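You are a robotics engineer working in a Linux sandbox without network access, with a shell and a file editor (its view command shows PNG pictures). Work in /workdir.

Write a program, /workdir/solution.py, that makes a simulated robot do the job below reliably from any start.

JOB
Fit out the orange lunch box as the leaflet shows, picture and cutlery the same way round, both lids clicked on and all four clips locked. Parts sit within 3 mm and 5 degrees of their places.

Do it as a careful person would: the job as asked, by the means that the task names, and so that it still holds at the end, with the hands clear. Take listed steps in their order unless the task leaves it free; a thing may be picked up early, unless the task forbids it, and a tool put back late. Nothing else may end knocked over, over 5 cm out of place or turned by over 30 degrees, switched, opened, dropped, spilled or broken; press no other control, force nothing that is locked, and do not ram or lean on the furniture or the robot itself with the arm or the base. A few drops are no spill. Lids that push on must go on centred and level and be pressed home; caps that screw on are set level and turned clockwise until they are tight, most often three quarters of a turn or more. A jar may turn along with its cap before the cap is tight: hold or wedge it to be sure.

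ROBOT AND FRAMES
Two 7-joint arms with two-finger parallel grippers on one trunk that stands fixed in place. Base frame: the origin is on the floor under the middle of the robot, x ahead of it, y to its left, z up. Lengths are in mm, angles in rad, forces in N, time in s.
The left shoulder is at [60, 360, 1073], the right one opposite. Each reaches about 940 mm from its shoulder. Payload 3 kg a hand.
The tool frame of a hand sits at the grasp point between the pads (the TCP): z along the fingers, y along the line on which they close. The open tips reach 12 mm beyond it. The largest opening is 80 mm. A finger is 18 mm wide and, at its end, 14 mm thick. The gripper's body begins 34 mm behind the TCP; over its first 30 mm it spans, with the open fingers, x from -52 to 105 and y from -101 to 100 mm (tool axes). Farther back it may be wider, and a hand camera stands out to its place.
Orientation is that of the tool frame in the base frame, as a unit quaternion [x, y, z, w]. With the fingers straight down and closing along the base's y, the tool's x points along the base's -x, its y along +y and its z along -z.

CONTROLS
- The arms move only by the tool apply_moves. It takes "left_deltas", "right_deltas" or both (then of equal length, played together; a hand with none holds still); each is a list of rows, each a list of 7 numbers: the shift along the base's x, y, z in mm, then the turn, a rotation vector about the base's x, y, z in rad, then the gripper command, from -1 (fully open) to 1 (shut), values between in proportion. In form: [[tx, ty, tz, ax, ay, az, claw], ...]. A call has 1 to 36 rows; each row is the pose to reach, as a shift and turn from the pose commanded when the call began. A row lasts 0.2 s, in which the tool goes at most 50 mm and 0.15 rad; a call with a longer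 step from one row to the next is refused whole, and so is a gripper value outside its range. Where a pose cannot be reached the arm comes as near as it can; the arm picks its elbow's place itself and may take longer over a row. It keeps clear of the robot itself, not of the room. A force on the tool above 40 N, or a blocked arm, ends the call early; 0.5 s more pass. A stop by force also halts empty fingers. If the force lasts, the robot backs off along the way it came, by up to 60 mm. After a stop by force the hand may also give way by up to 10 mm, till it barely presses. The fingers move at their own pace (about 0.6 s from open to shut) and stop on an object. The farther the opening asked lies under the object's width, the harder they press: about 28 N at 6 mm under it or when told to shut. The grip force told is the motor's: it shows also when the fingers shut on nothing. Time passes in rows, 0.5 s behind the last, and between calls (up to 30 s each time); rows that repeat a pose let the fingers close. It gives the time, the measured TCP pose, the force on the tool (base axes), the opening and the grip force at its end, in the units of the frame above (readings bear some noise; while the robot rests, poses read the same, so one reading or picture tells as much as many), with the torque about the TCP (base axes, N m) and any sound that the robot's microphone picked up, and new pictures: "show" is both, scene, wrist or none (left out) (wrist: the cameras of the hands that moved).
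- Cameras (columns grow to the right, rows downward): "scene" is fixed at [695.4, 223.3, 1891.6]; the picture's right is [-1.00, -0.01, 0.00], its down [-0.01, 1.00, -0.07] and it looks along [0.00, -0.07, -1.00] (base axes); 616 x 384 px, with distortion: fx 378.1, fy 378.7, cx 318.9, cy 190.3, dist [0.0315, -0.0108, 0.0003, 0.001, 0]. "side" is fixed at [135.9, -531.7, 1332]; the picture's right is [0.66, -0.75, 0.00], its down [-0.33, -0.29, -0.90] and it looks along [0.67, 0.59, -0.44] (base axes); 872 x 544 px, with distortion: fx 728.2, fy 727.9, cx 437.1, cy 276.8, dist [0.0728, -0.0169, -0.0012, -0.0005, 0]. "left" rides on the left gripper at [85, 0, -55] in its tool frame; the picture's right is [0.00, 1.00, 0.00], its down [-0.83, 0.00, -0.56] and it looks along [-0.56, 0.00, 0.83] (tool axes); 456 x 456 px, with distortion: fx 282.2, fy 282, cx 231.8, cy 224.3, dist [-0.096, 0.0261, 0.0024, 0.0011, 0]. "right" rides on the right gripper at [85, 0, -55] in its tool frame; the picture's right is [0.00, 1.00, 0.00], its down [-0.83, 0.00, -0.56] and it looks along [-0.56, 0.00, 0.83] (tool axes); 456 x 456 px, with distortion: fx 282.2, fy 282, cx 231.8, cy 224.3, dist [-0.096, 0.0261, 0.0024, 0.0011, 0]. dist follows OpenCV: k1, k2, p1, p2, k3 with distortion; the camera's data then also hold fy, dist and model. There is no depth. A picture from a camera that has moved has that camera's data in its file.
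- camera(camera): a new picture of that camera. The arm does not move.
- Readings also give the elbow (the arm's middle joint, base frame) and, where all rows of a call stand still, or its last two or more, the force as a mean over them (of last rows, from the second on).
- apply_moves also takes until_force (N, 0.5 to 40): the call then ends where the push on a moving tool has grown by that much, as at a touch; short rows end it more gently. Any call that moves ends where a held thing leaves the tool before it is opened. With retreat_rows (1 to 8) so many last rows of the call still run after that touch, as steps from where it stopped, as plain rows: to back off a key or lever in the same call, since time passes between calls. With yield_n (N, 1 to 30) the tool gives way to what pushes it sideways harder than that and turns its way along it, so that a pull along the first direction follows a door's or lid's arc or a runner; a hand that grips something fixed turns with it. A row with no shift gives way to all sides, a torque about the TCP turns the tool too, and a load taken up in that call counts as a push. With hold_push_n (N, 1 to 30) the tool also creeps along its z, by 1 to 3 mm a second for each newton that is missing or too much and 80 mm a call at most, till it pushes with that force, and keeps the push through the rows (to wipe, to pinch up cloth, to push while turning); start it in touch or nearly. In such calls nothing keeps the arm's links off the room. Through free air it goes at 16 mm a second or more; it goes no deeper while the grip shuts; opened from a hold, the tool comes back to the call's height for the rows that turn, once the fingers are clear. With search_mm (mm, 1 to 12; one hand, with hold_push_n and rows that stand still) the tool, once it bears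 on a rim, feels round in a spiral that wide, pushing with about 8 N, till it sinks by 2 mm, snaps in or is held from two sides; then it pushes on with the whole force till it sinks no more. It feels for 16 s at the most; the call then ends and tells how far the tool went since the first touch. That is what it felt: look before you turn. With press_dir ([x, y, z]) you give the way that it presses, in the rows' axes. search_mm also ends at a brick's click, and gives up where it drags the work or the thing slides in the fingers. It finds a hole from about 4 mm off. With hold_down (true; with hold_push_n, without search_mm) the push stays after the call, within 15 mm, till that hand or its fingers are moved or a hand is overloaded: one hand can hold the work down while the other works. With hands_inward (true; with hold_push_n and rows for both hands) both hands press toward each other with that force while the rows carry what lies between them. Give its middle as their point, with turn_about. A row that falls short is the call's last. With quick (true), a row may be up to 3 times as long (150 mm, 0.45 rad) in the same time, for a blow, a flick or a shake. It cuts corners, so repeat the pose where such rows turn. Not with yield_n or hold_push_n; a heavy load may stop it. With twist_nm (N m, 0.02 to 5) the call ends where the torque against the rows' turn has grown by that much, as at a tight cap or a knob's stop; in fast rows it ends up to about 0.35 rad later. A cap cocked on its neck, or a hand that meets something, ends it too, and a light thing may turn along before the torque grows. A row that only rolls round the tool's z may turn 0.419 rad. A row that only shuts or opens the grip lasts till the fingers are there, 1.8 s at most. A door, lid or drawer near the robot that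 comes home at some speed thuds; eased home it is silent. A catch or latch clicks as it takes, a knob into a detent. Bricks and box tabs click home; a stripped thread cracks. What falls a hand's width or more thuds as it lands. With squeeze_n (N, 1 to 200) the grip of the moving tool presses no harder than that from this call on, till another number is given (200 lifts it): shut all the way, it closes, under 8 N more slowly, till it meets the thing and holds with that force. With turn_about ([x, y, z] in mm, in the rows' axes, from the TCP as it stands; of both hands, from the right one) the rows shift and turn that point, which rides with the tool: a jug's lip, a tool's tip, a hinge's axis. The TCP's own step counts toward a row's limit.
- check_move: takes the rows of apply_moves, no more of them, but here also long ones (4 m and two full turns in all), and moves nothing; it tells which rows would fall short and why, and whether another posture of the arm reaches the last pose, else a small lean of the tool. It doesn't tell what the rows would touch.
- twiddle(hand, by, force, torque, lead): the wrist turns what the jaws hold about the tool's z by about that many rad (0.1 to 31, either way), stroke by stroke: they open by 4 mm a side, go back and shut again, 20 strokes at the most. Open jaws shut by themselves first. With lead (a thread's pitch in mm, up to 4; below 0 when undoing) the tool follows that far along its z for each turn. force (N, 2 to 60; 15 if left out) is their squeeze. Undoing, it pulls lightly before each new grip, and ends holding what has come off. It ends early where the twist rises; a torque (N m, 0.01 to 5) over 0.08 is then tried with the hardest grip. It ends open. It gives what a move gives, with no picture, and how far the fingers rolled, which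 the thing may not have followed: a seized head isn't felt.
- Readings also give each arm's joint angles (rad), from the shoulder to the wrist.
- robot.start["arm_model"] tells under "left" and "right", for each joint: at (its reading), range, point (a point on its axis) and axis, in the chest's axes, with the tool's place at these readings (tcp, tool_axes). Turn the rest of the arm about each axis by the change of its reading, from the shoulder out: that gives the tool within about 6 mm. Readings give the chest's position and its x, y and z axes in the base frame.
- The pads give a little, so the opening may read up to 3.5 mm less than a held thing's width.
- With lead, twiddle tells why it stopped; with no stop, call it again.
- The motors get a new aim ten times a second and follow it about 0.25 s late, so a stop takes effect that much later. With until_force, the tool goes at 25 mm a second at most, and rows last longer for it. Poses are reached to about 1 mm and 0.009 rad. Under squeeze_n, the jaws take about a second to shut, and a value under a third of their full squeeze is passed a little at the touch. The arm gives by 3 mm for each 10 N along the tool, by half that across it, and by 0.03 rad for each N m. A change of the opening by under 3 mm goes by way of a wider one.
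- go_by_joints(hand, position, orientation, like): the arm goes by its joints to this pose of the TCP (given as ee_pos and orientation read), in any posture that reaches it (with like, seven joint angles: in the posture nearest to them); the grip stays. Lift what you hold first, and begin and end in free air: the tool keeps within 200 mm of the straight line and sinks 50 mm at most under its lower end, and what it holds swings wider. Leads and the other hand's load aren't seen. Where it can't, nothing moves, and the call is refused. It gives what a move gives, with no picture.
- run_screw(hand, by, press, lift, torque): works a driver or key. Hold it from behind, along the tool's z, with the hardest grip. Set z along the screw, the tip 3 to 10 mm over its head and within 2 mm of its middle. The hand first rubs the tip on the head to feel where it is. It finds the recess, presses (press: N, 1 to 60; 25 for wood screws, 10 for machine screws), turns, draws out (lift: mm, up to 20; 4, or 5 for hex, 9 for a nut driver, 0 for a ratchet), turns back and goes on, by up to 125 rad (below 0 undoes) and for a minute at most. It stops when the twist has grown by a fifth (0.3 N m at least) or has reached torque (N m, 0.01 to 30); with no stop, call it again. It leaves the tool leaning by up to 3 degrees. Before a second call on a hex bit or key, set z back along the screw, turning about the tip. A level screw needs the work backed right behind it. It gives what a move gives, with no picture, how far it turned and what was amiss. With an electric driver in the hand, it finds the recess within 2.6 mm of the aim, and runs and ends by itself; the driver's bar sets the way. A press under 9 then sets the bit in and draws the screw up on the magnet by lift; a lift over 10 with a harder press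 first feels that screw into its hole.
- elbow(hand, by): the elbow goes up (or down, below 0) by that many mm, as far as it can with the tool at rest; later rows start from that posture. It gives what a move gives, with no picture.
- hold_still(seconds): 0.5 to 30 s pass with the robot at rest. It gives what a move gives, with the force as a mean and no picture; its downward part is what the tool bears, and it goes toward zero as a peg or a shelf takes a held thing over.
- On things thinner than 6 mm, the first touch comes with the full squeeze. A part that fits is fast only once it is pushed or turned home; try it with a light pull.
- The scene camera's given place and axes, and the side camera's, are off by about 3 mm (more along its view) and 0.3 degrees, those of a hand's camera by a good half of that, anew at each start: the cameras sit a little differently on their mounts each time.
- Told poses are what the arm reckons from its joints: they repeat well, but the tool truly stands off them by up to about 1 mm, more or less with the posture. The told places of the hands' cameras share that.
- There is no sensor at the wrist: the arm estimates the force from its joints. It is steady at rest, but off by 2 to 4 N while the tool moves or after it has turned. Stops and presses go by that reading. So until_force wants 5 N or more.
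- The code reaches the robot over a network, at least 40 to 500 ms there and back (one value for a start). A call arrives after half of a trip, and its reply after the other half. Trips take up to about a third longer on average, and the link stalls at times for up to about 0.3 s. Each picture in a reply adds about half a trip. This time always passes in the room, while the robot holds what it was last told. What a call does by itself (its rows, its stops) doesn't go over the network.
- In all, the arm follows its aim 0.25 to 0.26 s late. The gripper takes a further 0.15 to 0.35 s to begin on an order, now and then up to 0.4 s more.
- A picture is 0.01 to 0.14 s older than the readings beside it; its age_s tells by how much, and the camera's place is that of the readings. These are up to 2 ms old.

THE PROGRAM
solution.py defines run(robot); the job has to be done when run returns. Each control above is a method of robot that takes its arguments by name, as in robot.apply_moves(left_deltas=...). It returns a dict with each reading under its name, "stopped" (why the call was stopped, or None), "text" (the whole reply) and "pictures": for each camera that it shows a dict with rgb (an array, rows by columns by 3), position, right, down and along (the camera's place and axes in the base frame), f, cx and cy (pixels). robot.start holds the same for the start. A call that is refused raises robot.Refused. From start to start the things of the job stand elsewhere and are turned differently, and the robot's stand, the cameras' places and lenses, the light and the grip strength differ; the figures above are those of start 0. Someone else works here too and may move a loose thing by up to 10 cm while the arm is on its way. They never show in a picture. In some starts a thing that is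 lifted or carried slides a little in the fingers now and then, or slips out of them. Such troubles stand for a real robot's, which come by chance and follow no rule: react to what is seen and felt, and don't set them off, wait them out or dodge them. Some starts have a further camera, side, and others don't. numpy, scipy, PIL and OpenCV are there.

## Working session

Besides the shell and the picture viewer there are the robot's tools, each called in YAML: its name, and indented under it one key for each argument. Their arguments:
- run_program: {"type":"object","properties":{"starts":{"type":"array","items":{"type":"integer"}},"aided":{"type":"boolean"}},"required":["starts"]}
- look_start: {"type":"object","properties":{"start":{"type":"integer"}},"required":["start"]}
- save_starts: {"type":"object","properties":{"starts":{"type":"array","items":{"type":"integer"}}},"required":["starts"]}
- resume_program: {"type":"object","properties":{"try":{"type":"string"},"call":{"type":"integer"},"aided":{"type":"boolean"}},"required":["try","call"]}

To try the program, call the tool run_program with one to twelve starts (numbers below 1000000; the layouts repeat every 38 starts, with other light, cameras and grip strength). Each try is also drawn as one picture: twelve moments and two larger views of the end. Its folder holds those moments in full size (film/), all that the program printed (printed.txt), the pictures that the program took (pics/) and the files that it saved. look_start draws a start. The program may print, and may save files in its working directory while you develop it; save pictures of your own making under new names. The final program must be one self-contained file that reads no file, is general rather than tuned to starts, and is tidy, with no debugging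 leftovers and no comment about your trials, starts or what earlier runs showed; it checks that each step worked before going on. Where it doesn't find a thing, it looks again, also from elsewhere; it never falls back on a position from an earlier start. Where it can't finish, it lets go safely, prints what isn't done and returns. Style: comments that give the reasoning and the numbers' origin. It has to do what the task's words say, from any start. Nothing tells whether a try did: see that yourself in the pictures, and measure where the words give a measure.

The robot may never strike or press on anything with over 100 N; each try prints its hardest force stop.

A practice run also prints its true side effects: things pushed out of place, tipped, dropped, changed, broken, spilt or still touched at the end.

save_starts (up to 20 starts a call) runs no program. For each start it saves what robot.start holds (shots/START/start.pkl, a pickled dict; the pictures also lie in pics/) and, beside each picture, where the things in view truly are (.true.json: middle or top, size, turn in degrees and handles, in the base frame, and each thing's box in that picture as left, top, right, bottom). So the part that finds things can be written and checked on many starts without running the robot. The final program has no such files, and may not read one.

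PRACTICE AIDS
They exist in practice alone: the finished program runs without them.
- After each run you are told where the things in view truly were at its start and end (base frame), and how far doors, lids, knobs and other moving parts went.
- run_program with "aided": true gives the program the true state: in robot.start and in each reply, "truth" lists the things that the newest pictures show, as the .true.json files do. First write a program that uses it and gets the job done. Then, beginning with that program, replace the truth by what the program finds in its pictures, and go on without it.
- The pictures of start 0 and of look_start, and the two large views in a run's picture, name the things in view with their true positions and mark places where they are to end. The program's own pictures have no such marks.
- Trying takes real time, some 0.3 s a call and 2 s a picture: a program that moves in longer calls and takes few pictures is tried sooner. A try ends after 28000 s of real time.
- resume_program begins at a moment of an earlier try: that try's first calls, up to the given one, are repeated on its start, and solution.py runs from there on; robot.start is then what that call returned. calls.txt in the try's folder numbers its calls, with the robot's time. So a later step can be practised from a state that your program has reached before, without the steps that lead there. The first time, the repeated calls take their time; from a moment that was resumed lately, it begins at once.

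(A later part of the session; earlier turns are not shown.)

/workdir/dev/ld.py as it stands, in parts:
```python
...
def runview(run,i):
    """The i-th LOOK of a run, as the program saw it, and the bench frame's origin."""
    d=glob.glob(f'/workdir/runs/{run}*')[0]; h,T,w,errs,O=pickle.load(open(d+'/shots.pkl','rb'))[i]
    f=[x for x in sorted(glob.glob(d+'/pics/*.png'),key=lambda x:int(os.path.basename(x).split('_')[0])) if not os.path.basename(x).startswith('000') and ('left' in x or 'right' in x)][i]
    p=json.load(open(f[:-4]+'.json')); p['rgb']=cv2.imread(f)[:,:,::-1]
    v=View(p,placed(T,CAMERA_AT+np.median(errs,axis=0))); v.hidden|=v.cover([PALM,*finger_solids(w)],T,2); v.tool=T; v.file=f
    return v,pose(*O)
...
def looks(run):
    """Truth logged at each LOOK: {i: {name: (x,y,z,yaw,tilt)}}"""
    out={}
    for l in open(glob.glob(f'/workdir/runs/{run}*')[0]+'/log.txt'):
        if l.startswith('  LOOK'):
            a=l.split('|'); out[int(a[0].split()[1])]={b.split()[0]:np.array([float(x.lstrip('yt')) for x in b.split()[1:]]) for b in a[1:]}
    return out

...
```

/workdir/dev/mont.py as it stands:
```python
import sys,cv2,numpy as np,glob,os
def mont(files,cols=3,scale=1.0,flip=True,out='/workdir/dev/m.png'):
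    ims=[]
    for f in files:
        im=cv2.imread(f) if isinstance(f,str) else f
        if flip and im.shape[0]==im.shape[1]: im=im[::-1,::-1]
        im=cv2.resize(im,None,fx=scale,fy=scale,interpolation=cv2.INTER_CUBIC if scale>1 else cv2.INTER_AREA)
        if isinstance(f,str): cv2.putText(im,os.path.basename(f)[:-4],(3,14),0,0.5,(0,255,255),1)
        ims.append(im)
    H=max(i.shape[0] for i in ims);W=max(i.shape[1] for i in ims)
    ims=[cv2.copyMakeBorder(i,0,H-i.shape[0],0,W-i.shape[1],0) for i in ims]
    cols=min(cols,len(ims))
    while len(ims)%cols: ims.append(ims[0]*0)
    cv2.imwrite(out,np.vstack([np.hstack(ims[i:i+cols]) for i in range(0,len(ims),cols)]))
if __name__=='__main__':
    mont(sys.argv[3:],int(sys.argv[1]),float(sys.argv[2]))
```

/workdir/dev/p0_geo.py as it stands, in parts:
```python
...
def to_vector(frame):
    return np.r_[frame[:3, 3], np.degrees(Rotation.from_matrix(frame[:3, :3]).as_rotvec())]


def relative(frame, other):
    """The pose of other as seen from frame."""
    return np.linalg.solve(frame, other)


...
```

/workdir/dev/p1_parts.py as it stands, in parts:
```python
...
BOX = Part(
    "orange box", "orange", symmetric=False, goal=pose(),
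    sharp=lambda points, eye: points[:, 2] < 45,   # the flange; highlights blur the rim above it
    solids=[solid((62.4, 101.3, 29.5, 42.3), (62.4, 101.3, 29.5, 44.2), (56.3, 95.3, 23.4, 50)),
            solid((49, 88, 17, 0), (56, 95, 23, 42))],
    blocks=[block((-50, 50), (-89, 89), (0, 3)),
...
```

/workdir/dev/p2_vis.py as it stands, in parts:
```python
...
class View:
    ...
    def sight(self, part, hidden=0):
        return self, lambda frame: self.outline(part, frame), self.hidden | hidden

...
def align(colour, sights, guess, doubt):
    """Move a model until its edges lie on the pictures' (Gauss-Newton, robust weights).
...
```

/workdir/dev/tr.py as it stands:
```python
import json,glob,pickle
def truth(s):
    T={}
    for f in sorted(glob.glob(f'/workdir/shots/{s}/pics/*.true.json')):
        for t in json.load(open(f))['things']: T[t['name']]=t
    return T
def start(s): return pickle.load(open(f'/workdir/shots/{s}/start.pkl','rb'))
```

```bash
cd /workdir/dev && cat ld.py; cat lg ev sh; ls ../runs | tail -30; grep -h "confirm orange" ../runs/0[45]*/log.txt | awk '{print $4}' | sort -n | uniq -c
```

```text
import pickle,glob,os,json,time
from tr import *
from mont import mont
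for f in ('p0_geo','p1_parts','p2_vis','p3_arm','p4_bench'): exec(open(f'/workdir/dev/{f}.py').read())
np.set_printoptions(suppress=True,precision=2,linewidth=200)
def toolof(rep,h):
    T=pose(*rep[h+'_ee_pos']); T[:3,:3]=Rotation.from_quat(rep[h+'_orientation']).as_matrix(); return T
def draw(v,im=None,k=2):
    if im is None: im=cv2.resize((v.rgb[:,:,::-1]*255*(1-.4*v.hidden[:,:,None])).astype(np.uint8),None,fx=k,fy=k,interpolation=cv2.INTER_CUBIC)
    if not hasattr(v,'last'): return im
    px,n,o,f,s,m=v.last
    for p,ff,ss,mm in zip(px,f,s,m):
        q=((p+.5)*k).astype(int)
        if ss and 0<=q[0]<im.shape[1] and 0<=q[1]<im.shape[0]: im[q[1],q[0]]=(0,255,0) if mm else (255,0,255); im[q[1]-1,q[0]]=im[q[1],q[0]]
    return im
def getview(s,i):
    st,REC=pickle.load(open(f'/workdir/runs/014_start{s}/rec.pkl','rb')); X,Y,_=truth(s)['orange lunch box']['centre']
    h,tag,rep,rr=REC[i];T=toolof(rep,h); v=View(rr['pictures'][h],placed(T,CAMERA_AT))
    T0=toolof(st,h); e=View(st['pictures'][h],placed(T0,CAMERA_AT)).camera_error(T0,80); v.eye=placed(T,CAMERA_AT+e); v.hidden|=v.cover(finger_solids(80),T,3)
    return v,pose(X,Y,769)
def rect(v,P,z,ys,xs,k=10,grid=5):
    y=np.arange(ys[1],ys[0],-1/k);x=np.arange(xs[1],xs[0],-1/k); G=np.stack([*np.meshgrid(x,y,indexing='ij'),np.full((len(x),len(y)),z)],-1)
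    im=np.ascontiguousarray((np.clip(cv2.remap(v.rgb,v.project(placed(P,G)).astype(np.float32),None,cv2.INTER_CUBIC),0,1)[:,:,::-1]*255).astype(np.uint8))
    for gy in range(int(np.ceil(ys[0]/grid))*grid,int(ys[1]),grid):
        if gy%10==0: cv2.putText(im,str(gy),(int((ys[1]-gy)*k)-8,10),0,.35,(255,255,255))
        for gx in range(int(np.ceil(xs[0]/grid))*grid,int(xs[1]),grid):
            cv2.circle(im,(int(round((ys[1]-gy)*k)),int(round((xs[1]-gx)*k))),1,(255,255,0),-1)
            if gx%10==0: cv2.putText(im,str(gx),(0,int((xs[1]-gx)*k)+3),0,.35,(255,255,255))
    return im

NAMES={BOX:('orange lunch box',25),LID:('balloon lunch box lid',5),DIVIDER:('lunch box divider',22),TUB:('pickle tub',16),TUB_LID:('pickle tub lid',6),FORK:('small fork',2),SPOON:('small spoon',3)}
def err(part,P,TT):
    n,h=NAMES[part]; t=TT[n]
    return np.r_[placed(P,[0,0,h])-t['centre'],wrapped(yaw_of(P)-t['yaw']-90,180 if part.symmetric or part is BOX else 360),lean(P)-t['tilt']]
def log(*a): pass

def runview(run,i):
    """The i-th LOOK of a run, as the program saw it, and the bench frame's origin."""
    d=glob.glob(f'/workdir/runs/{run}*')[0]; h,T,w,errs,O=pickle.load(open(d+'/shots.pkl','rb'))[i]
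    f=[x for x in sorted(glob.glob(d+'/pics/*.png'),key=lambda x:int(os.path.basename(x).split('_')[0])) if not os.path.basename(x).startswith('000') and ('left' in x or 'right' in x)][i]
    p=json.load(open(f[:-4]+'.json')); p['rgb']=cv2.imread(f)[:,:,::-1]
    v=View(p,placed(T,CAMERA_AT+np.median(errs,axis=0))); v.hidden|=v.cover([PALM,*finger_solids(w)],T,2); v.tool=T; v.file=f
    return v,pose(*O)
def overlay(v,part,F,k=3,half=(300,300),at=None):
    im=cv2.resize((v.rgb[:,:,::-1]*255).astype(np.uint8),None,fx=k,fy=k,interpolation=cv2.INTER_CUBIC)
    for p in v.project(v.outline(part,F)[0]): cv2.circle(im,tuple(((p+.5)*k).astype(int).tolist()),0,(0,255,255),1)
    c=(v.project(F[:3,3] if at is None else placed(F,at))*k).astype(int)-half; c=np.maximum(c,0)
    return im[c[1]:c[1]+2*half[1],c[0]:c[0]+2*half[0]][::-1,::-1]

def looks(run):
    """Truth logged at each LOOK: {i: {name: (x,y,z,yaw,tilt)}}"""
    out={}
    for l in open(glob.glob(f'/workdir/runs/{run}*')[0]+'/log.txt'):
        if l.startswith('  LOOK'):
            a=l.split('|'); out[int(a[0].split()[1])]={b.split()[0]:np.array([float(x.lstrip('yt')) for x in b.split()[1:]]) for b in a[1:]}
    return out

def followed(pattern,runs='0[23]*'):
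    """(run, look index, line) for each LOOK followed by a log line that matches."""
    out=[]
    for d in sorted(glob.glob(f'/workdir/runs/{runs}')):
        if not os.path.exists(d+'/shots.pkl') or not os.path.exists(d+'/log.txt'): continue
        i=None
        for l in open(d+'/log.txt'):
            if l.startswith('  LOOK'): i=int(l.split()[1])
            elif re.search(pattern,l) and i is not None: out.append((os.path.basename(d),i,l.strip())); i=None
    return out
#!/bin/bash
# lg RUN : the log, shortened
cat /workdir/runs/$1*/log.txt | sed 's/stopped in row \([0-9]*\).*changed by.*/TOUCH\1/; s/  */ /g; s/\[ /[/g; s/ \]/]/g; s/-0\. /0 /g; s/0\. /0 /g; s/lunch //' 
#!/bin/bash
# ev RUN : events on one line each step
./lg $1 | grep -E "^(STEP|INSPECT|PUT|PRESS|CLIP|TROUBLE)" | sed 's/^INSPECT \(.*\) \([0-9.]*\) mm \([0-9.]*\) deg.*/I:\1 \2\/\3/; s/^PUT .* short \([-0-9.]*\) \[.*\] /put \1 /; s/^PRESS .* short/press/; s/^CLIP [a-z]* clip//; s/ False//; s/ \[\]//' | tr '\n' ';' | sed "s/;STEP/\nSTEP/g; s/;I:box lid 0.0\/0.0//g" | sed -z "s/\nSTEP \([a-z]*\) clip;/ \1/g"; echo
#!/bin/bash
# sh RUN STEP key [n] : events of one step with that part's truth
./lg $1 | awk -v s="STEP $2" '/^STEP/{on=($0==s)} on' | grep -vE "^ [0-9.]+ [lr] " | sed -E "s/^ LOOK ([0-9]+).*\| ($3 [^|]*).*/ L\1 \2/; s/^ LOOK ([0-9]+).*/ L\1/; s/np.float64//; s/array//" | awk '/^ L[0-9]/{k=$0; sub(/^ L[0-9]+/,"",k); if(k==p) next; p=k} {print}' | grep -vE "(measure|INSPECT|confirm) " | uniq | cut -c1-170 | head -${4:-30}
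047_start123
047_start124
047_start125
048_start102
049_start103
050_start102
051_start103
052_start103
053_start118
053_start119
053_start120
053_start121
053_start122
053_start123
054_start119
054_start120
054_start123
054_start124
054_start125
054_start126
055_start127
055_start128
055_start129
055_start130
055_start151
055_start156
056_start151
057_start151
057_start163
057_start169
      1 0.00
      5 0.44
     13 0.45
      6 0.46
      1 0.47
      1 0.53
      1 0.57
      1 0.60
      2 0.61
      1 0.63
      1 0.69
      2 0.74
      1 0.75
      1 0.76
      1 0.77
      2 0.78
      2 0.79
      3 0.80
      1 0.81
      3 0.82
      8 0.83
     10 0.84
      5 0.85
      4 0.86
      2 0.87
      2 0.88
      2 0.89
      2 0.90
      9 0.91
      7 0.92
      5 0.93
      8 0.94
      7 0.95
      7 0.96
     27 0.97
     41 0.98
     88 0.99
      5 1.00
```

```bash
cd /workdir/dev && cat plans.py pc.py mock.py; cat plans_after.txt
```

```text
from mock import *
def main(n):
    m=M(n); j=Job(m); b=j.bench; b.frame=m.B; b.where=dict(m.W); out=[]
    for part in PARTS:
        for k in range(3):
            p=j.plan(part)
            if p is None: out.append(part.name+':NONE'); break
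            arm,g,spot=p; j.arm=arm
            if part in (TUB,TUB_LID) : out.append('%s%d'%(arm.name[0],(part.grips+part.spare_grips).index(g))+('' if spot is None else '>%d,%d,%d'%tuple(to_vector(relative(b.frame,spot))[[0,1,5]].round())))
            else: out.append(arm.name[0].upper()+str(part.grips.index(g)))
            if spot is None: break
            b.where[part]=spot
        b.where[part]=b.where[BOX]@part.goal
    print(n,*out,flush=True)
for n in map(int,sys.argv[1:]): main(n)
from mock import *
import pickle
np.set_printoptions(suppress=True,precision=0,linewidth=200)
for r,step,O,W,astray in pickle.load(open('/workdir/dev/cases.pkl','rb')):
    if sys.argv[1:] and not any(a==step or a==r[9:]+step for a in sys.argv[1:]): continue
    j=Job(M(0)); b=j.bench; b.frame=O; b.where={p:W[p.name] for p in (BOX,*PARTS) if p.name in W}; part=[p for p in PARTS if p.name==step][0]
    if astray: b.astray.add(part)
    t=time.time(); p=j.plan(part); at=b.where[part]
    print(r,step,astray,to_vector(relative(O,at)),'->',p and (p[0].name,to_vector(relative(O,at@p[1].tool)@DOWN),p[1].enter,None if p[2] is None else to_vector(relative(O,p[2]))),'%.0fs'%(time.time()-t))
    if p is None:
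        room=j.room(part); G=list(part.rescue(at)) if part.rescue else list(part.spare_grips)
        for arm in j.arms:
            R=[(room(arm,at@g.tool,g.enter),k) for k,g in enumerate(G) if arm.reaches(at@g.tool)]
            if R:
                gap,k=max(R); g=G[k]; B=arm.balls(at@g.tool,g.enter); c=b.clearance(part); w=min(B,key=lambda x:c(x[None]))
                print('   ',arm.name,'best gap %.1f'%gap,to_vector(relative(O,at@g.tool)@DOWN),'at',w[:3]-O[:3,3],w[3],'spots',len(S:=list(j.free_spots(part,room))),['%.1f'%room(arm,s@g.release@np.linalg.inv(g.hang),g.leave) for _,s in S[:3]])
"""Kinematic stand-in with flat-shaded pictures, for finding slips in the logic."""
import runpy,sys,os,time,numpy as np,cv2
from tr import *
os.makedirs('/tmp/mock',exist_ok=True); os.chdir('/tmp/mock')
globals().update({k:v for k,v in runpy.run_path('/workdir/solution.py').items() if not k.startswith('__')})
NAMES={BOX:('orange lunch box',25),LID:('balloon lunch box lid',5),DIVIDER:('lunch box divider',22),TUB:('pickle tub',16),TUB_LID:('pickle tub lid',6),FORK:('small fork',2),SPOON:('small spoon',3)}
COL={BOX:(200,110,20),LID:(170,200,210),DIVIDER:(210,200,195),TUB:(40,130,40),TUB_LID:(210,180,20),FORK:(40,100,190),SPOON:(210,200,195)}
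A0=np.array([[0,1,0],[-.8265,0,-.5629],[-.5629,0,.8265]])
def truepose(n):
    TT=truth(n); b=np.array(TT['lunch box work board']['centre'])+[20,0,-10]; B=pose(*b); W={BOX:B}
    for p in PARTS:
        if p.holder: W[p]=B@pose(*p.holder); continue
        t=TT[NAMES[p][0]]; c=np.array(t['centre'])-b; tl=t['tilt']
        v=[tl,0,0] if abs(c[1]+380)<abs(c[0]-85) else [0,tl,0]
        W[p]=from_vector(np.r_[t['centre'],v])@pose(yaw=t['yaw']+90)@pose(z=-NAMES[p][1])
    return W
class M:
    class Refused(Exception): pass
    def __init__(s,n,hook=None):
        s.s=dict(start(n)); s.W=truepose(n); s.B=s.W[BOX].copy(); s.held={}; s.calls=0; s.pics=0; s.hook=hook; s.snap=set(); s.clips=set()
        s.T={h:pose(*s.s[h+'_ee_pos'])@DOWN for h in('left','right')}; s.w={h:80. for h in s.T}
        s.fixed={c:p for c,p in s.s['pictures'].items() if c not in s.T}
        s.start=dict(s.s,pictures={c:s.pic(c) for c in s.s['pictures']})
    def pic(s,c):
        if c in s.T:
            T=s.T[c]; A=A0@T[:3,:3].T; p=dict(position=placed(T,CAMERA_AT+[1,-1,1.5]),right=A[0],down=A[1],along=A[2],f=282,cx=228,cy=228,rgb=np.zeros((456,456,3),np.uint8))
        else: p=dict(s.fixed[c],dist=[0]*5)
        v=View(p); H,W=p['rgb'].shape[:2]; im=np.full((H*3,W*3,3),(90,75,60),np.uint8)
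        def fill(pts,F,col):
            P=placed(F,pts); z=(P-v.eye)@v.axes[2]-15
            if z.min()<0: P=np.array([a+(b-a)*za/(za-zb) for a,za in zip(P,z) for b,zb in zip(P,z) if za>0>zb]+list(P[z>0]))
            if len(P)>2: cv2.fillConvexPoly(im,cv2.convexHull(np.int32(np.round((v.project(P)-20+.5)*3-.5))),col)
        fill(corners(block((-125,85),(-380,380),(-1,0))),s.B,(100,105,108))
        for part in sorted(s.W,key=lambda q:-1e9 if q is BOX else placed(s.W[q],np.vstack(q.solids))[:,2].max()):
            F=s.W[part]
            if part is LID:
                for k,b in zip([None,'far clip','near clip','left clip','right clip'],part.blocks):
                    if k not in s.clips: fill(corners(b),F,(200,30,25))
            if part is DIVIDER: fill(solid((50.3,1.4,.1,43.7),(45,1.4,.1,0)),F,(140,135,130) if lean(F)<45 else COL[part])
            for so in (SEEN_IN_HAND[part] if part in (FORK,SPOON) and F[2,3]>800 else part).solids: fill(so,F,COL[part])
            if part is TUB_LID: fill(so,F,(150,128,14)); fill(so[so[:,2]>10],F,COL[part])
            if part is BOX:
                for b in CRADLES: fill(corners(b),F,(150,75,10))
            for col,pt in [m for m in part.marks if m[0][:3]!='not']: fill(ring(12,12,12,0)+pt,F,dict(red=(200,30,25),green=(40,130,40),yellow=(210,180,20))[col])
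        if c in s.T:
            w=s.w[c]/2
            for sg in(1,-1):
                fill(corners(block((-9,9),sorted((sg*(w+9.3),sg*(w+14))),(-20,10))),T,(170,170,170)); fill(corners(block((-9,9),sorted((sg*w,sg*(w+9.3))),(-4.1,10))),T,(30,30,30))
        im=cv2.GaussianBlur(cv2.resize(im,(W,H),interpolation=cv2.INTER_AREA),(0,0),.6)
        return dict(p,rgb=im)
    def camera(s,camera): s.pics+=1; return dict(pictures={camera:s.pic(camera)},text='',stopped=None)
    def floor(s,part,F):
        b=Bench(s.B); b.where[BOX]=s.W[BOX]; return b.level(part,F[:3,3])
    def elbow(s,hand,by): return dict(s.s)
    def apply_moves(s,until_force=None,**k):
        s.calls+=1; s.s=dict(s.s,stopped=None,text='')
        for h in s.T:
            r=k.get(h+'_deltas')
            if r is None: continue
            r=np.array([[0]*7]+r); assert len(r)<=37,len(r); assert abs(r[:,6]).max()<=1
            d=np.diff(r,axis=0); assert np.linalg.norm(d[:,:3],axis=1).max()<=50 and np.linalg.norm(d[:,3:6],axis=1).max()<=.15
            T0=s.T[h]
            for row in r[1:]:
                T=from_vector(np.r_[0,0,0,np.degrees(row[3:6])])@T0; T[:3,3]=T0[:3,3]+row[:3]; s.T[h]=T; s.s['t']+=.2
                if h in s.held:
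                    part,g,rel=s.held[h]; s.W[part]=T@rel
                    if part is TUB_LID and part in s.snap: s.W[TUB]=s.W[part]@pose(z=-29)
                    if until_force and placed(s.W[part],np.vstack([corners(b) for b in part.blocks]+[np.zeros((1,3))]))[:,2].min()<s.floor(part,s.W[part]): s.s['stopped']='touch'; break
                elif until_force and s.w[h]<1:
                    if T[2,3]<781: s.s['stopped']='touch'
                    for part,top in((LID,10),(TUB_LID,12)):
                        x,y,z=relative(s.W[part],T)[:3,3]
                        if np.hypot(x,y)<10 and z<top+12: s.s['stopped']='touch'; s.s['text']='heard: snap'; s.snap.add(part)
                    x,y,z=relative(s.W[LID],T)[:3,3]
                    for n,c in {n:placed(H,(22,0,0)).round() for n,H in CLIPS.items()}.items():
                        if abs(x-c[0])<13 and abs(y-c[1])<(40 if c[0] else 8) and z<6 and n not in s.clips: s.clips.add(n); s.s['text']='heard: click'
                    if s.s['stopped']: break
            want=40-40*r[-1,6]
            if h in s.held:
                part,g,rel=s.held[h]
                if (want>g.width)!=(g.hold>g.width):
                    del s.held[h]; F=s.W[part]
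                    if lean(F)<20 and not any(v[0] is part for v in s.held.values()): s.W[part]=pose(*F[:2,3],s.floor(part,F),yaw_of(F))
            else:
                for part in PARTS:
                    for g in part.grips+part.spare_grips:
                        if abs(g.hold-want)<.1 and abs(s.w[h]-g.enter)<.1 and max(apart(s.W[part]@g.tool,T))<4.5: s.held[h]=part,g,relative(T,s.W[part])
            s.w[h]=s.held[h][1].width if h in s.held else want
            if s.hook: s.hook(s,h)
            s.s[h+'_ee_pos']=T[:3,3].tolist(); s.s[h+'_orientation']=Rotation.from_matrix(T[:3,:3]).as_quat().tolist(); s.s[h+'_grip_width']=s.w[h]; sh=np.array([60,360 if h=='left' else -360,1073]); s.s[h+'_elbow']=(sh+[0,0,300]).tolist()
        return s.s
    def report(s):
        return ' '.join('%s %.1f'%(p.name,apart(s.W[BOX]@p.goal,s.W[p])[0]) for p in PARTS)+' calls %d pics %d'%(s.calls,s.pics)
if __name__=='__main__':
    for n in map(int,sys.argv[1:]):
        t=time.time(); m=M(n); run(m); print(n,m.report(),'%.0f s'%(time.time()-t))
0 L1 r0>-88,-180,90 l1 r434>-88,-150,-90 l0 L1 R2 L3 L0
1 L0 r122>-60,-165,-60 l0 l1 L1 L1 L0
2 L0 l0 r182>-75,-150,-150 l0 L1 L1 L0
3 L0 r1 r17>-75,-150,30 l1 L1 L1 L0
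4 L3 r12>-88,-150,90 l1 r17>-88,-150,30 l1 R2 L3 R2 L3 L0
5 L0 r0 r17>-75,-195,30 l1 L1 L1 L0
6 L0 r2 r518>-88,-150,180 l0 L1 L1 L0
7 L0 r0 r1 L1 L1 L0
8 L0 r3 r0 L1 L1 L0
9 L1 r67>-88,-180,-90 l0 r353>-88,-180,0 l1 L1 R2 L3 L0
10 L0 r0 r485>-88,-150,180 l0 L1 L1 L0
11 L3 r11>-88,-150,90 l1 r431>-88,-150,-90 l0 R2 L3 R2 L3 L0
12 L0 r9>-88,-180,90 l1 r449>-88,-180,180 l0 L1 L1 L0
13 L0 r663>-60,-195,150 l1 r182>-75,-150,-150 l0 L1 L1 L0
14 L0 r1 r446>-60,-195,150 r1 L1 R2 L3 L0
15 L1 r12>-88,-180,90 l1 r23>-75,-150,30 l1 L1 R2 L3 L0
16 L0 r0 r17>-75,-195,30 l1 L1 L1 L0
17 L3 r11>-88,-150,90 l1 r35>-88,-150,150 l0 R2 L3 R2 L3 L0
18 L1 r12>-88,-180,90 l1 r446>-88,-180,180 l0 L1 R2 L3 L0
19 L0 l0 r56>-75,-150,30 l1 L1 L1 L0
20 L0 r10>-88,-150,90 l1 r182>-75,-195,-150 l0 L1 R2 L3 L0
21 L0 l0 r23>-75,-150,30 l1 L1 L1 L0
22 L0 r144>-60,-180,-30 l0 r183>-75,-150,-150 l0 L1 L1 L0
23 L0 l0 r179>-75,-165,-150 l0 L1 L1 L0
24 L0 l0 r0 L1 L1 L0
25 L0 r0 r1 L1 L1 L0
26 L0 r8>-88,-180,90 l1 r23>-75,-150,30 l1 L1 L1 L0
27 L0 r175>-60,-195,150 l1 r347>-88,-150,0 l1 L1 L1 L0
28 L0 r0 r1 L1 R2 L3 L0
29 L0 r0 r0 L1 L1 L0
30 L0 r1 r0 L1 R2 L3 L0
31 L0 r12>-88,-180,90 l1 r179>-75,-150,-150 l0 L1 L1 L0
32 L0 r0 r20>-75,-195,30 l1 L1 L1 L0
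33 L0 r0>-88,-195,90 l1 r464>-88,-165,-120 l0 L1 R2 L3 L0
34 L1 r12>-88,-180,90 l1 r170>-88,-180,0 l1 L1 R2 L3 L0
35 L0 r248>-88,-150,150 l1 r455>-88,-195,150 l0 L1 R2 L3 L0
36 L0 r10>-88,-180,90 l1 r17>-75,-150,30 l1 L1 L1 L0
37 L3 r123>-88,-150,-60 l0 r182>-88,-150,-150 l0 R2 L3 R2 L3 L0
```

```bash
cd /workdir/dev && for f in ../runs/0[2345]*/log.txt; do awk -v f=$(basename $(dirname $f)) '/^STEP/{s=$0} /^  LOOK/{l=$2} /confirm orange/{ if ($4<0.86) print f, s, l, $4, $6}' $f; done | awk '{k=$1" "$3; c[k]++; if (c[k]<=2) print}'; ./ev 057_start169 | head; ./lg 057_start163 | head -60
```

```text
024_start40 STEP box lid 38 0.00 0.65
025_start41 STEP box lid 20 0.78 0.65
029_start43 STEP box lid 20 0.84 0.65
029_start45 STEP box lid 18 0.84 0.65
029_start47 STEP box lid 24 0.80 0.64
032_start44 STEP box lid 20 0.82 0.64
032_start46 STEP box lid 19 0.81 0.66
032_start48 STEP box lid 23 0.85 0.66
032_start50 STEP box lid 26 0.81 0.65
032_start51 STEP box lid 22 0.84 0.65
035_start52 STEP box lid 22 0.83 0.66
035_start53 STEP tub lid 15 0.85 0.47
035_start53 STEP box lid 26 0.84 0.66
035_start55 STEP box lid 27 0.84 0.65
035_start56 STEP box lid 26 0.84 0.64
037_start58 STEP box lid 24 0.84 0.66
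037_start59 STEP box lid 20 0.80 0.66
037_start61 STEP box lid 20 0.84 0.65
037_start62 STEP box lid 30 0.79 0.65
037_start63 STEP box lid 27 0.83 0.64
037_start64 STEP box lid 22 0.80 0.66
037_start65 STEP box lid 23 0.85 0.65
042_start68 STEP box lid 24 0.83 0.64
042_start69 STEP box lid 23 0.83 0.65
042_start70 STEP box lid 23 0.85 0.64
042_start71 STEP box lid 25 0.78 0.66
042_start72 STEP box lid 27 0.80 0.65
042_start73 STEP box lid 25 0.84 0.63
042_start74 STEP box lid 23 0.84 0.65
042_start75 STEP tub lid 13 0.75 0.49
042_start75 STEP box lid 28 0.77 0.65
042_start76 STEP box lid 25 0.78 0.65
045_start107 STEP box lid 22 0.83 0.64
045_start108 STEP box lid 20 0.84 0.66
045_start109 STEP box lid 25 0.84 0.64
046_start113 STEP tub lid 19 0.85 0.47
046_start116 STEP tub 10 0.74 0.56
047_start118 STEP tub lid 13 0.83 0.47
047_start118 STEP box lid 42 0.84 0.67
047_start119 STEP box lid 238 0.00 0.65
047_start120 STEP box lid 51 0.84 0.65
047_start122 STEP box lid 197 0.79 0.59
047_start122 STEP box lid 198 0.76 0.69
047_start124 STEP box lid 31 0.84 0.66
047_start124 STEP box lid 34 0.84 0.62
053_start118 STEP tub lid 18 0.82 0.48
053_start118 STEP box lid 45 0.84 0.66
053_start119 STEP box lid 87 0.81 0.65
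053_start120 STEP box lid 77 0.85 0.65
053_start121 STEP box lid 59 0.84 0.66
053_start122 STEP box lid 37 0.83 0.65
053_start123 STEP box lid 76 0.85 0.65
053_start123 STEP box lid 82 0.85 0.65
054_start125 STEP tub 65 0.61 0.66
054_start125 STEP tub 70 0.63 0.65
055_start127 STEP box lid 22 0.82 0.64
055_start128 STEP box lid 22 0.83 0.64
055_start151 STEP box lid 29 0.79 0.65
055_start156 STEP divider 3 0.46 0.92
055_start156 STEP divider 5 0.53 0.93
055_start156 STEP box lid 30 0.83 0.65
057_start151 STEP box lid 33 0.80 0.63
057_start163 STEP divider 3 0.45 0.93
057_start163 STEP divider 5 0.45 0.92
057_start169 STEP divider 3 0.60 0.94
057_start169 STEP divider 5 0.69 0.94
STEP divider;put 0.0;I:divider 0.5/0.0
STEP tub;put -0.8;I:tub 0.8/1.6;I:divider 0.5/0.0
STEP tub lid;TROUBLE neither hand can take the tub lid as it lies;I:tub 1.8/1.4;I:divider 1.6/0.0
STEP tub lid;TROUBLE neither hand can take the tub lid as it lies;I:tub 0.9/1.6;I:divider 0.3/0.0
STEP tub lid;TROUBLE neither hand can take the tub lid as it lies;I:tub 0.9/1.5;I:divider 0.2/0.0
STEP tub lid;TROUBLE neither hand can take the tub lid as it lies;I:tub 0.7/1.6;I:divider 0.2/0.0
STEP tub lid;TROUBLE neither hand can take the tub lid as it lies;I:tub 1.4/1.4;I:divider 0.8/0.0
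STEP tub lid;TROUBLE neither hand can take the tub lid as it lies;I:tub 0.8/1.6;I:divider 0.1/0.0;
 measure orange box free 0.91 flat 0.90 seen 1.00 [86.4 134.6 0 0 0 0.1] free-flat [1.4 0 -0.3 -0.1 -1.8 -0.1]
 measure orange box free 0.91 flat 0.91 seen 1.00 [86.4 134.6 0 0 0 -180.] free-flat [-1.4 0 -0.3 0.1 1.7 -0.1]
 measure orange box free 0.91 flat 0.90 seen 1.00 [86.4 134.6 0 0 0 0.1] free-flat [1.4 0 -0.3 -0.1 -1.8 -0.1]
 measure orange box free 0.91 flat 0.90 seen 1.00 [86.4 134.6 0 0 0 -179.9] free-flat [-1.4 0 -0.3 0.2 1.8 -0.1]
 measure orange box free 0.91 flat 0.90 seen 1.00 [86.4 134.6 0 0 0 -179.9] free-flat [-1.4 0 -0.4 0.2 1.8 -0.1]
 2.2 r [379.8 -449.9 1003.] e-30 yaw 0.1 [0.2 -0.1] err [-0.2 0.2 0.] F -0.3 -0.2 0.9 w 79.9 0.1
 3.5 r [380 -449.9 1003.1] e-30 yaw 0.0 [0 -0.] err [0.1 0.1 0.1] F -0.3 -0.5 0.9 w 79.9 0.1
 4.8 r [380 -449.8 1003.1] e-30 yaw 0.0 [0 -0.] err [0.1 0.2 0.1] F -0.3 -0.8 0.8 w 79.9 0.1
 7.8 l [750.9 136.7 956.9] e5 yaw 0.0 [0 -0.] err [0.4 -0.5 1.2] F -0.7 1.3 1.4 w 79.9 0.0
 9.2 l [785.2 134.7 939.9] e4 yaw 0.0 [0 0.1] err [-1.2 0.1 -0.1] F -0.8 1.2 -0.4 w 79.9 0.1
 LOOK 0 | div 780 -25 791 y0 t0 | tub 821 -100 785 y0 t0 | spoon 747 -150 784 y0 t0 | fork 705 -150 783 y0 t0 | tlid 876 -215 774 y238 t15 | lid 775 385 799 y0 t0 | box 785 135 794 y0 t0
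 tips room -0.0
 13.7 l [664.7 -31.6 939.4] e10 yaw 0.0 [0 -0.] err [1.1 1.1 -0.6] F 0.1 1.4 1.3 w 0.0 15.4
 16.6 l [566.1 -165.5 867.7] e15 yaw 0.0 [0 -0.] err [0.4 1. -0.] F -1.0 2.5 -0.1 w 0.0 15.3
 18.7 l [627.1 -16.8 795.5] e15 yaw -0.1 [-0.2 0.] err [-0.8 -0.4 0.1] F -3.0 1.3 -1.0 w 0.0 16.2
 20.8 l [690.3 133.8 795.4] e11 yaw 0.0 [0 -0.] err [0.3 0 -0.] F -2.2 0.8 -0.2 w 0.0 16.0
 24.1 l [690.2 133.5 781.3] e11 yaw 0.0 [0 -0.] err [0.2 -0.3 7.9] F 1.5 0.3 1.2 w 0.0 15.4 TOUCH12
board 0.8661187892361113
 25.9 l [689.9 134.8 849.9] e10 yaw 0.5 [0 -0.1] err [-0.1 1. -0.5] F 1.5 -0.6 2.0 w 0.0 15.2
roughness 0.0061423415 0.020586774 [785. 134. 769.3 0 0 0.1]
STEP divider
 28.2 l [-264.1 172.2 164.2] e0 yaw -0.0 [0.1 -0.1] err [-0.1 -0.5 0.1] F -0.1 1.9 0.9 w 0.0 15.2
 30.1 l [-404.9 315.4 234.1] e33 yaw 0.2 [-0.1 -0.1] err [-0.1 -0.5 0.4] F 0.4 -1.1 0.4 w 0.0 15.5
 31.5 l [-405.1 315.4 233.9] e32 yaw 0.2 [0.1 0.1] err [-0.2 -0.3 0.1] F 0.1 -1.0 0.8 w 0.0 15.7
 32.8 l [-405.1 315.4 233.9] e32 yaw 0.2 [0.1 0.1] err [-0.2 -0.3 0.1] F 0.1 -1.0 0.7 w 0.0 15.7
 35.7 r [-192.8 -458. 211.8] e0 yaw 0.0 [0 -0.] err [-0.7 -1. -0.] F 0.2 0.8 2.2 w 79.9 0.0
 38.0 r [21. -329.6 189.6] e-4 yaw 0.0 [-0.1 0.2] err [0.2 0.3 -0.4] F -1.2 -0.5 -0.1 w 79.9 0.0
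 LOOK 1 | div 780 -25 791 y0 t0 | tub 821 -100 785 y0 t0 | spoon 747 -150 784 y0 t0 | fork 705 -150 783 y0 t0 | tlid 876 -215 774 y238 t15 | lid 775 385 799 y0 t0 | box 785 135 794 y0 t0
 measure tub free 0.95 flat 0.95 seen 1.00 [35. -234. 0 0 0 -0.1] free-flat [-0.1 0 0.4 0.2 -0.1 0.]
 measure tub free 0.95 flat 0.95 seen 1.00 [35. -234. 0 0 0 179.9] free-flat [0.1 0 0.3 -0.2 0.1 0.]
 measure tub free 0.95 flat 0.95 seen 1.00 [35. -234. 0 0 0 -0.1] free-flat [-0.1 0 0.4 0.2 -0.1 0.]
 measure tub free 0.95 flat 0.95 seen 1.00 [35. -234. 0 0 0 179.9] free-flat [0.1 0 0.3 -0.2 0.1 0.]
 measure tub free 0.95 flat 0.95 seen 1.00 [35. -234. 0 0 0 -0.1] free-flat [-0.1 0 0.4 0.2 -0.1 0.]
 measure tub lid free 0.97 flat 0.54 seen 1.00 [94.9 -350.4 -9. 0 0 58.1] free-flat [-2.1 5.7 6.9 12.5 7.8 1.1]
 measure tub lid free 0.97 flat 0.54 seen 1.00 [94.9 -350.4 -9. 0 0 58.1] free-flat [-2.1 5.7 6.9 12.5 7.8 1.1]
 measure tub lid free 0.97 flat 0.54 seen 1.00 [94.9 -350.4 -9. 0 0 58.1] free-flat [-2.1 5.8 6.9 12.5 7.8 1.1]
 measure tub lid free 0.97 flat 0.54 seen 1.00 [94.9 -350.4 -9. 0 0 58.] free-flat [-2.1 5.7 6.8 12.5 7.8 1.2]
 measure tub lid free 0.97 flat 0.54 seen 1.00 [94.9 -350.4 -9. 0 0 58.1] free-flat [-2.1 5.7 6.8 12.5 7.8 1.2]
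PLAN divider left [0 0 39. 0 -16. 0.] 2.2 None
 42.1 r [-191. -455.2 211.6] e0 yaw 0.0 [0 -0.] err [1. 1.7 -0.1] F -0.3 0.1 0.6 w 79.9 0.0
 45.1 r [-404.4 -583.9 233.9] e-29 yaw 0.0 [0 -0.] err [0.6 0.2 0.2] F -0.4 0.1 0.2 w 79.9 0.0
 48.1 l [-243.4 112.8 183.8] e0 yaw 0.1 [0.1 -6.9] err [-0.6 1. 0.5] F 2.3 0.7 1.3 w 20.1 0.0
 51.0 l [-79.7 -92.8 132.5] e20 yaw 0.2 [0.1 -13.4] err [1. -0.7 -0.2] F 0.7 -0.8 0.9 w 20.1 0.0
 52.5 l [-27. -161. 115.6] e15 yaw -0.3 [-0.2 -15.9] err [-0.3 -0.9 -0.3] F 0.9 0.3 -0.7 w 20.1 0.0
 LOOK 2 | div 780 -25 791 y0 t0 | tub 821 -100 785 y0 t0 | spoon 747 -150 784 y0 t0 | fork 705 -150 783 y0 t0 | tlid 876 -215 774 y238 t15 | lid 775 385 799 y0 t0 | box 785 135 794 y0 t0
 measure divider free 1.00 flat 0.99 seen 1.00 [-5.8 -159.9 0 0 0 0.1] free-flat [0.8 0 0.9 0 3.3 -0.]
 54.6 l [-11.8 -159.9 63.] e13 yaw 0.2 [-0.1 -16.] err [0.2 0 0.9] F 1.8 0.3 0.8 w 20.1 0.0
 58.8 l [-5.6 -160.7 38.2] e11 yaw 0.2 [-0.1 -16.] err [-0.2 -0.8 -0.8] F -0.3 -0.6 0.4 w 20.1 0.1
 60.4 l [-5.3 -160.4 38.1] e11 yaw 0.2 [0 -16.] err [0.1 -0.5 -0.9] F 0.3 1.7 0.3 w 2.7 21.4
 62.1 l [-5.3 -160.8 58.9] e12 yaw 0.2 [-0.1 -16.] err [0.1 -0.9 -0.1] F -0.6 -0.4 -1.2 w 2.7 21.2
 63.8 l [-21.1 -160.8 114.] e14 yaw 0.2 [-0.1 -16.] err [0.1 -0.7 0.] F -0.7 -0.5 -0.6 w 2.7 20.5
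 65.9 l [0.5 -17.7 111.3] e16 yaw 0.1 [0.1 -16.] err [0.3 0.3 0.2] F -0.7 -0.4 -0.5 w 2.7 21.2
 LOOK 3 | div 786 117 864 y0 t0 | tub 821 -100 785 y0 t0 | spoon 747 -150 784 y0 t0 | fork 705 -150 783 y0 t0 | tlid 876 -216 774 y238 t15 | lid 775 385 799 y0 t0 | box 785 135 794 y0 t0
 confirm orange box 0.45 seen 0.93 [-0.1 0.5 -0.2 0 0 0.1]
 68.2 l [-0.1 -0.1 158.9] e17 yaw -0.1 [-0.1 -0.2] err [-0.1 -0.1 -1.1] F 0.5 -1.0 -1.6 w 2.7 20.8
 LOOK 4 | div 781 134 913 y0 t16 | tub 821 -100 785 y0 t0 | spoon 747 -150 784 y0 t0 | fork 705 -150 783 y0 t0 | tlid 876 -216 774 y238 t15 | lid 775 385 799 y0 t0 | box 785 135 794 y0 t0
 measure orange box free 0.97 flat 0.97 seen 0.98 [0 0.2 0 0 0 0.1] free-flat [0.1 0 -0.9 0 -0.1 -0.]
 70.6 l [0.6 -17.7 111.4] e15 yaw 0.1 [0 -16.2] err [0.4 0 0.3] F -0.7 -0.3 -0.4 w 2.7 20.4
 LOOK 5 | div 786 116 864 y0 t0 | tub 821 -100 785 y0 t0 | spoon 747 -150 784 y0 t0 | fork 705 -150 783 y0 t0 | tlid 876 -216 774 y238 t15 | lid 775 385 799 y0 t0 | box 785 135 794 y0 t0
 confirm orange box 0.45 seen 0.92 [-0.1 0.5 -0.1 0 0 -0.]
```

```bash
cd /workdir/dev && cat > t.py <<'EOF'
from ld import *
FL=replace(BOX,solids=BOX.solids[:1])
for run,i in (('057_start163',3),('055_start156',3),('057_start169',3),('054_start125',65),('046_start116',10),('055_start127',22),('042_start75',28),('042_start75',13),('057_start151',33),('042_start71',25),('055_start127',3),('055_start128',3),('055_start129',3),('055_start130',3)):
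    v,O=runview(run,i)
    out=[]
    for m in (BOX,FL):
        f,ma,s=align('orange',[v.sight(m)],O,(1,1,.4,.1,.1,.7)); out+=['%.2f %.2f'%(ma,s),to_vector(relative(O,f))[[0,1,2,5]]]
    print(run,i,*out,looks(run)[i].get('box',np.zeros(5))[:2]-O[:2,3])
EOF
python3 t.py
```

```text
057_start163 3 0.46 0.93 [-0.07  0.54 -0.17  0.19] 0.93 0.93 [ 0.21  0.42 -0.18  0.18] [0.   0.99]
055_start156 3 0.47 0.92 [-0.28  0.43 -0.12  0.21] 0.95 0.91 [ 0.02  0.29 -0.17  0.07] [0.18 0.44]
057_start169 3 0.60 0.94 [ 1.01 -0.9   0.02 -1.2 ] 0.92 0.93 [-0.24 -0.56 -0.12  0.01] [ 0.4  -0.51]
054_start125 65 0.59 0.70 [ 0.98  0.16  0.   -0.24] 0.67 0.77 [ 0.98  0.16  0.   -0.24] [0.69 1.53]
046_start116 10 0.69 0.60 [ 0.57  0.27 -0.42 -0.46] 0.72 0.71 [ 0.57  0.27 -0.42 -0.46] [0.2  0.77]
055_start127 22 0.69 0.76 [ 0.24 -0.27  0.27 -0.56] 0.45 0.75 [ 0.37  0.66  0.07 -0.45] [-0.46  0.13]
042_start75 28 0.18 0.79 [-1.75  0.   -0.02 -0.13] 0.46 0.78 [-1.71 -3.26  0.07 -0.08] [ -0.36 -14.81]
042_start75 13 0.62 0.62 [-1.14 -0.15 -1.62 -0.43] 0.62 0.74 [-1.14 -0.15 -1.62 -0.43] [-0.36  1.19]
057_start151 33 0.66 0.76 [0.09 1.25 0.14 0.4 ] 0.45 0.76 [ 0.24  2.17 -0.05  0.58] [0.5  0.73]
042_start71 25 0.67 0.78 [-1.81  0.41  0.04  0.52] 0.46 0.75 [-1.94  1.46 -0.24  0.43] [-1.44  0.73]
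055_start127 3 0.99 0.95 [-0.52 -0.25 -0.4   0.14] 0.99 0.95 [-0.52 -0.25 -0.4   0.14] [-0.46  0.13]
055_start128 3 0.99 0.95 [ 1.64 -1.21  0.13 -0.17] 0.99 0.95 [ 1.64 -1.21  0.13 -0.17] [ 0.97 -0.2 ]
055_start129 3 0.99 0.96 [-0.4   0.41 -0.13 -0.1 ] 0.99 0.96 [-0.4   0.41 -0.13 -0.1 ] [-0.49  0.73]
055_start130 3 0.99 0.95 [-0.02 -0.64 -0.41 -0.28] 0.99 0.95 [-0.02 -0.64 -0.41 -0.28] [0.52 0.14]
```

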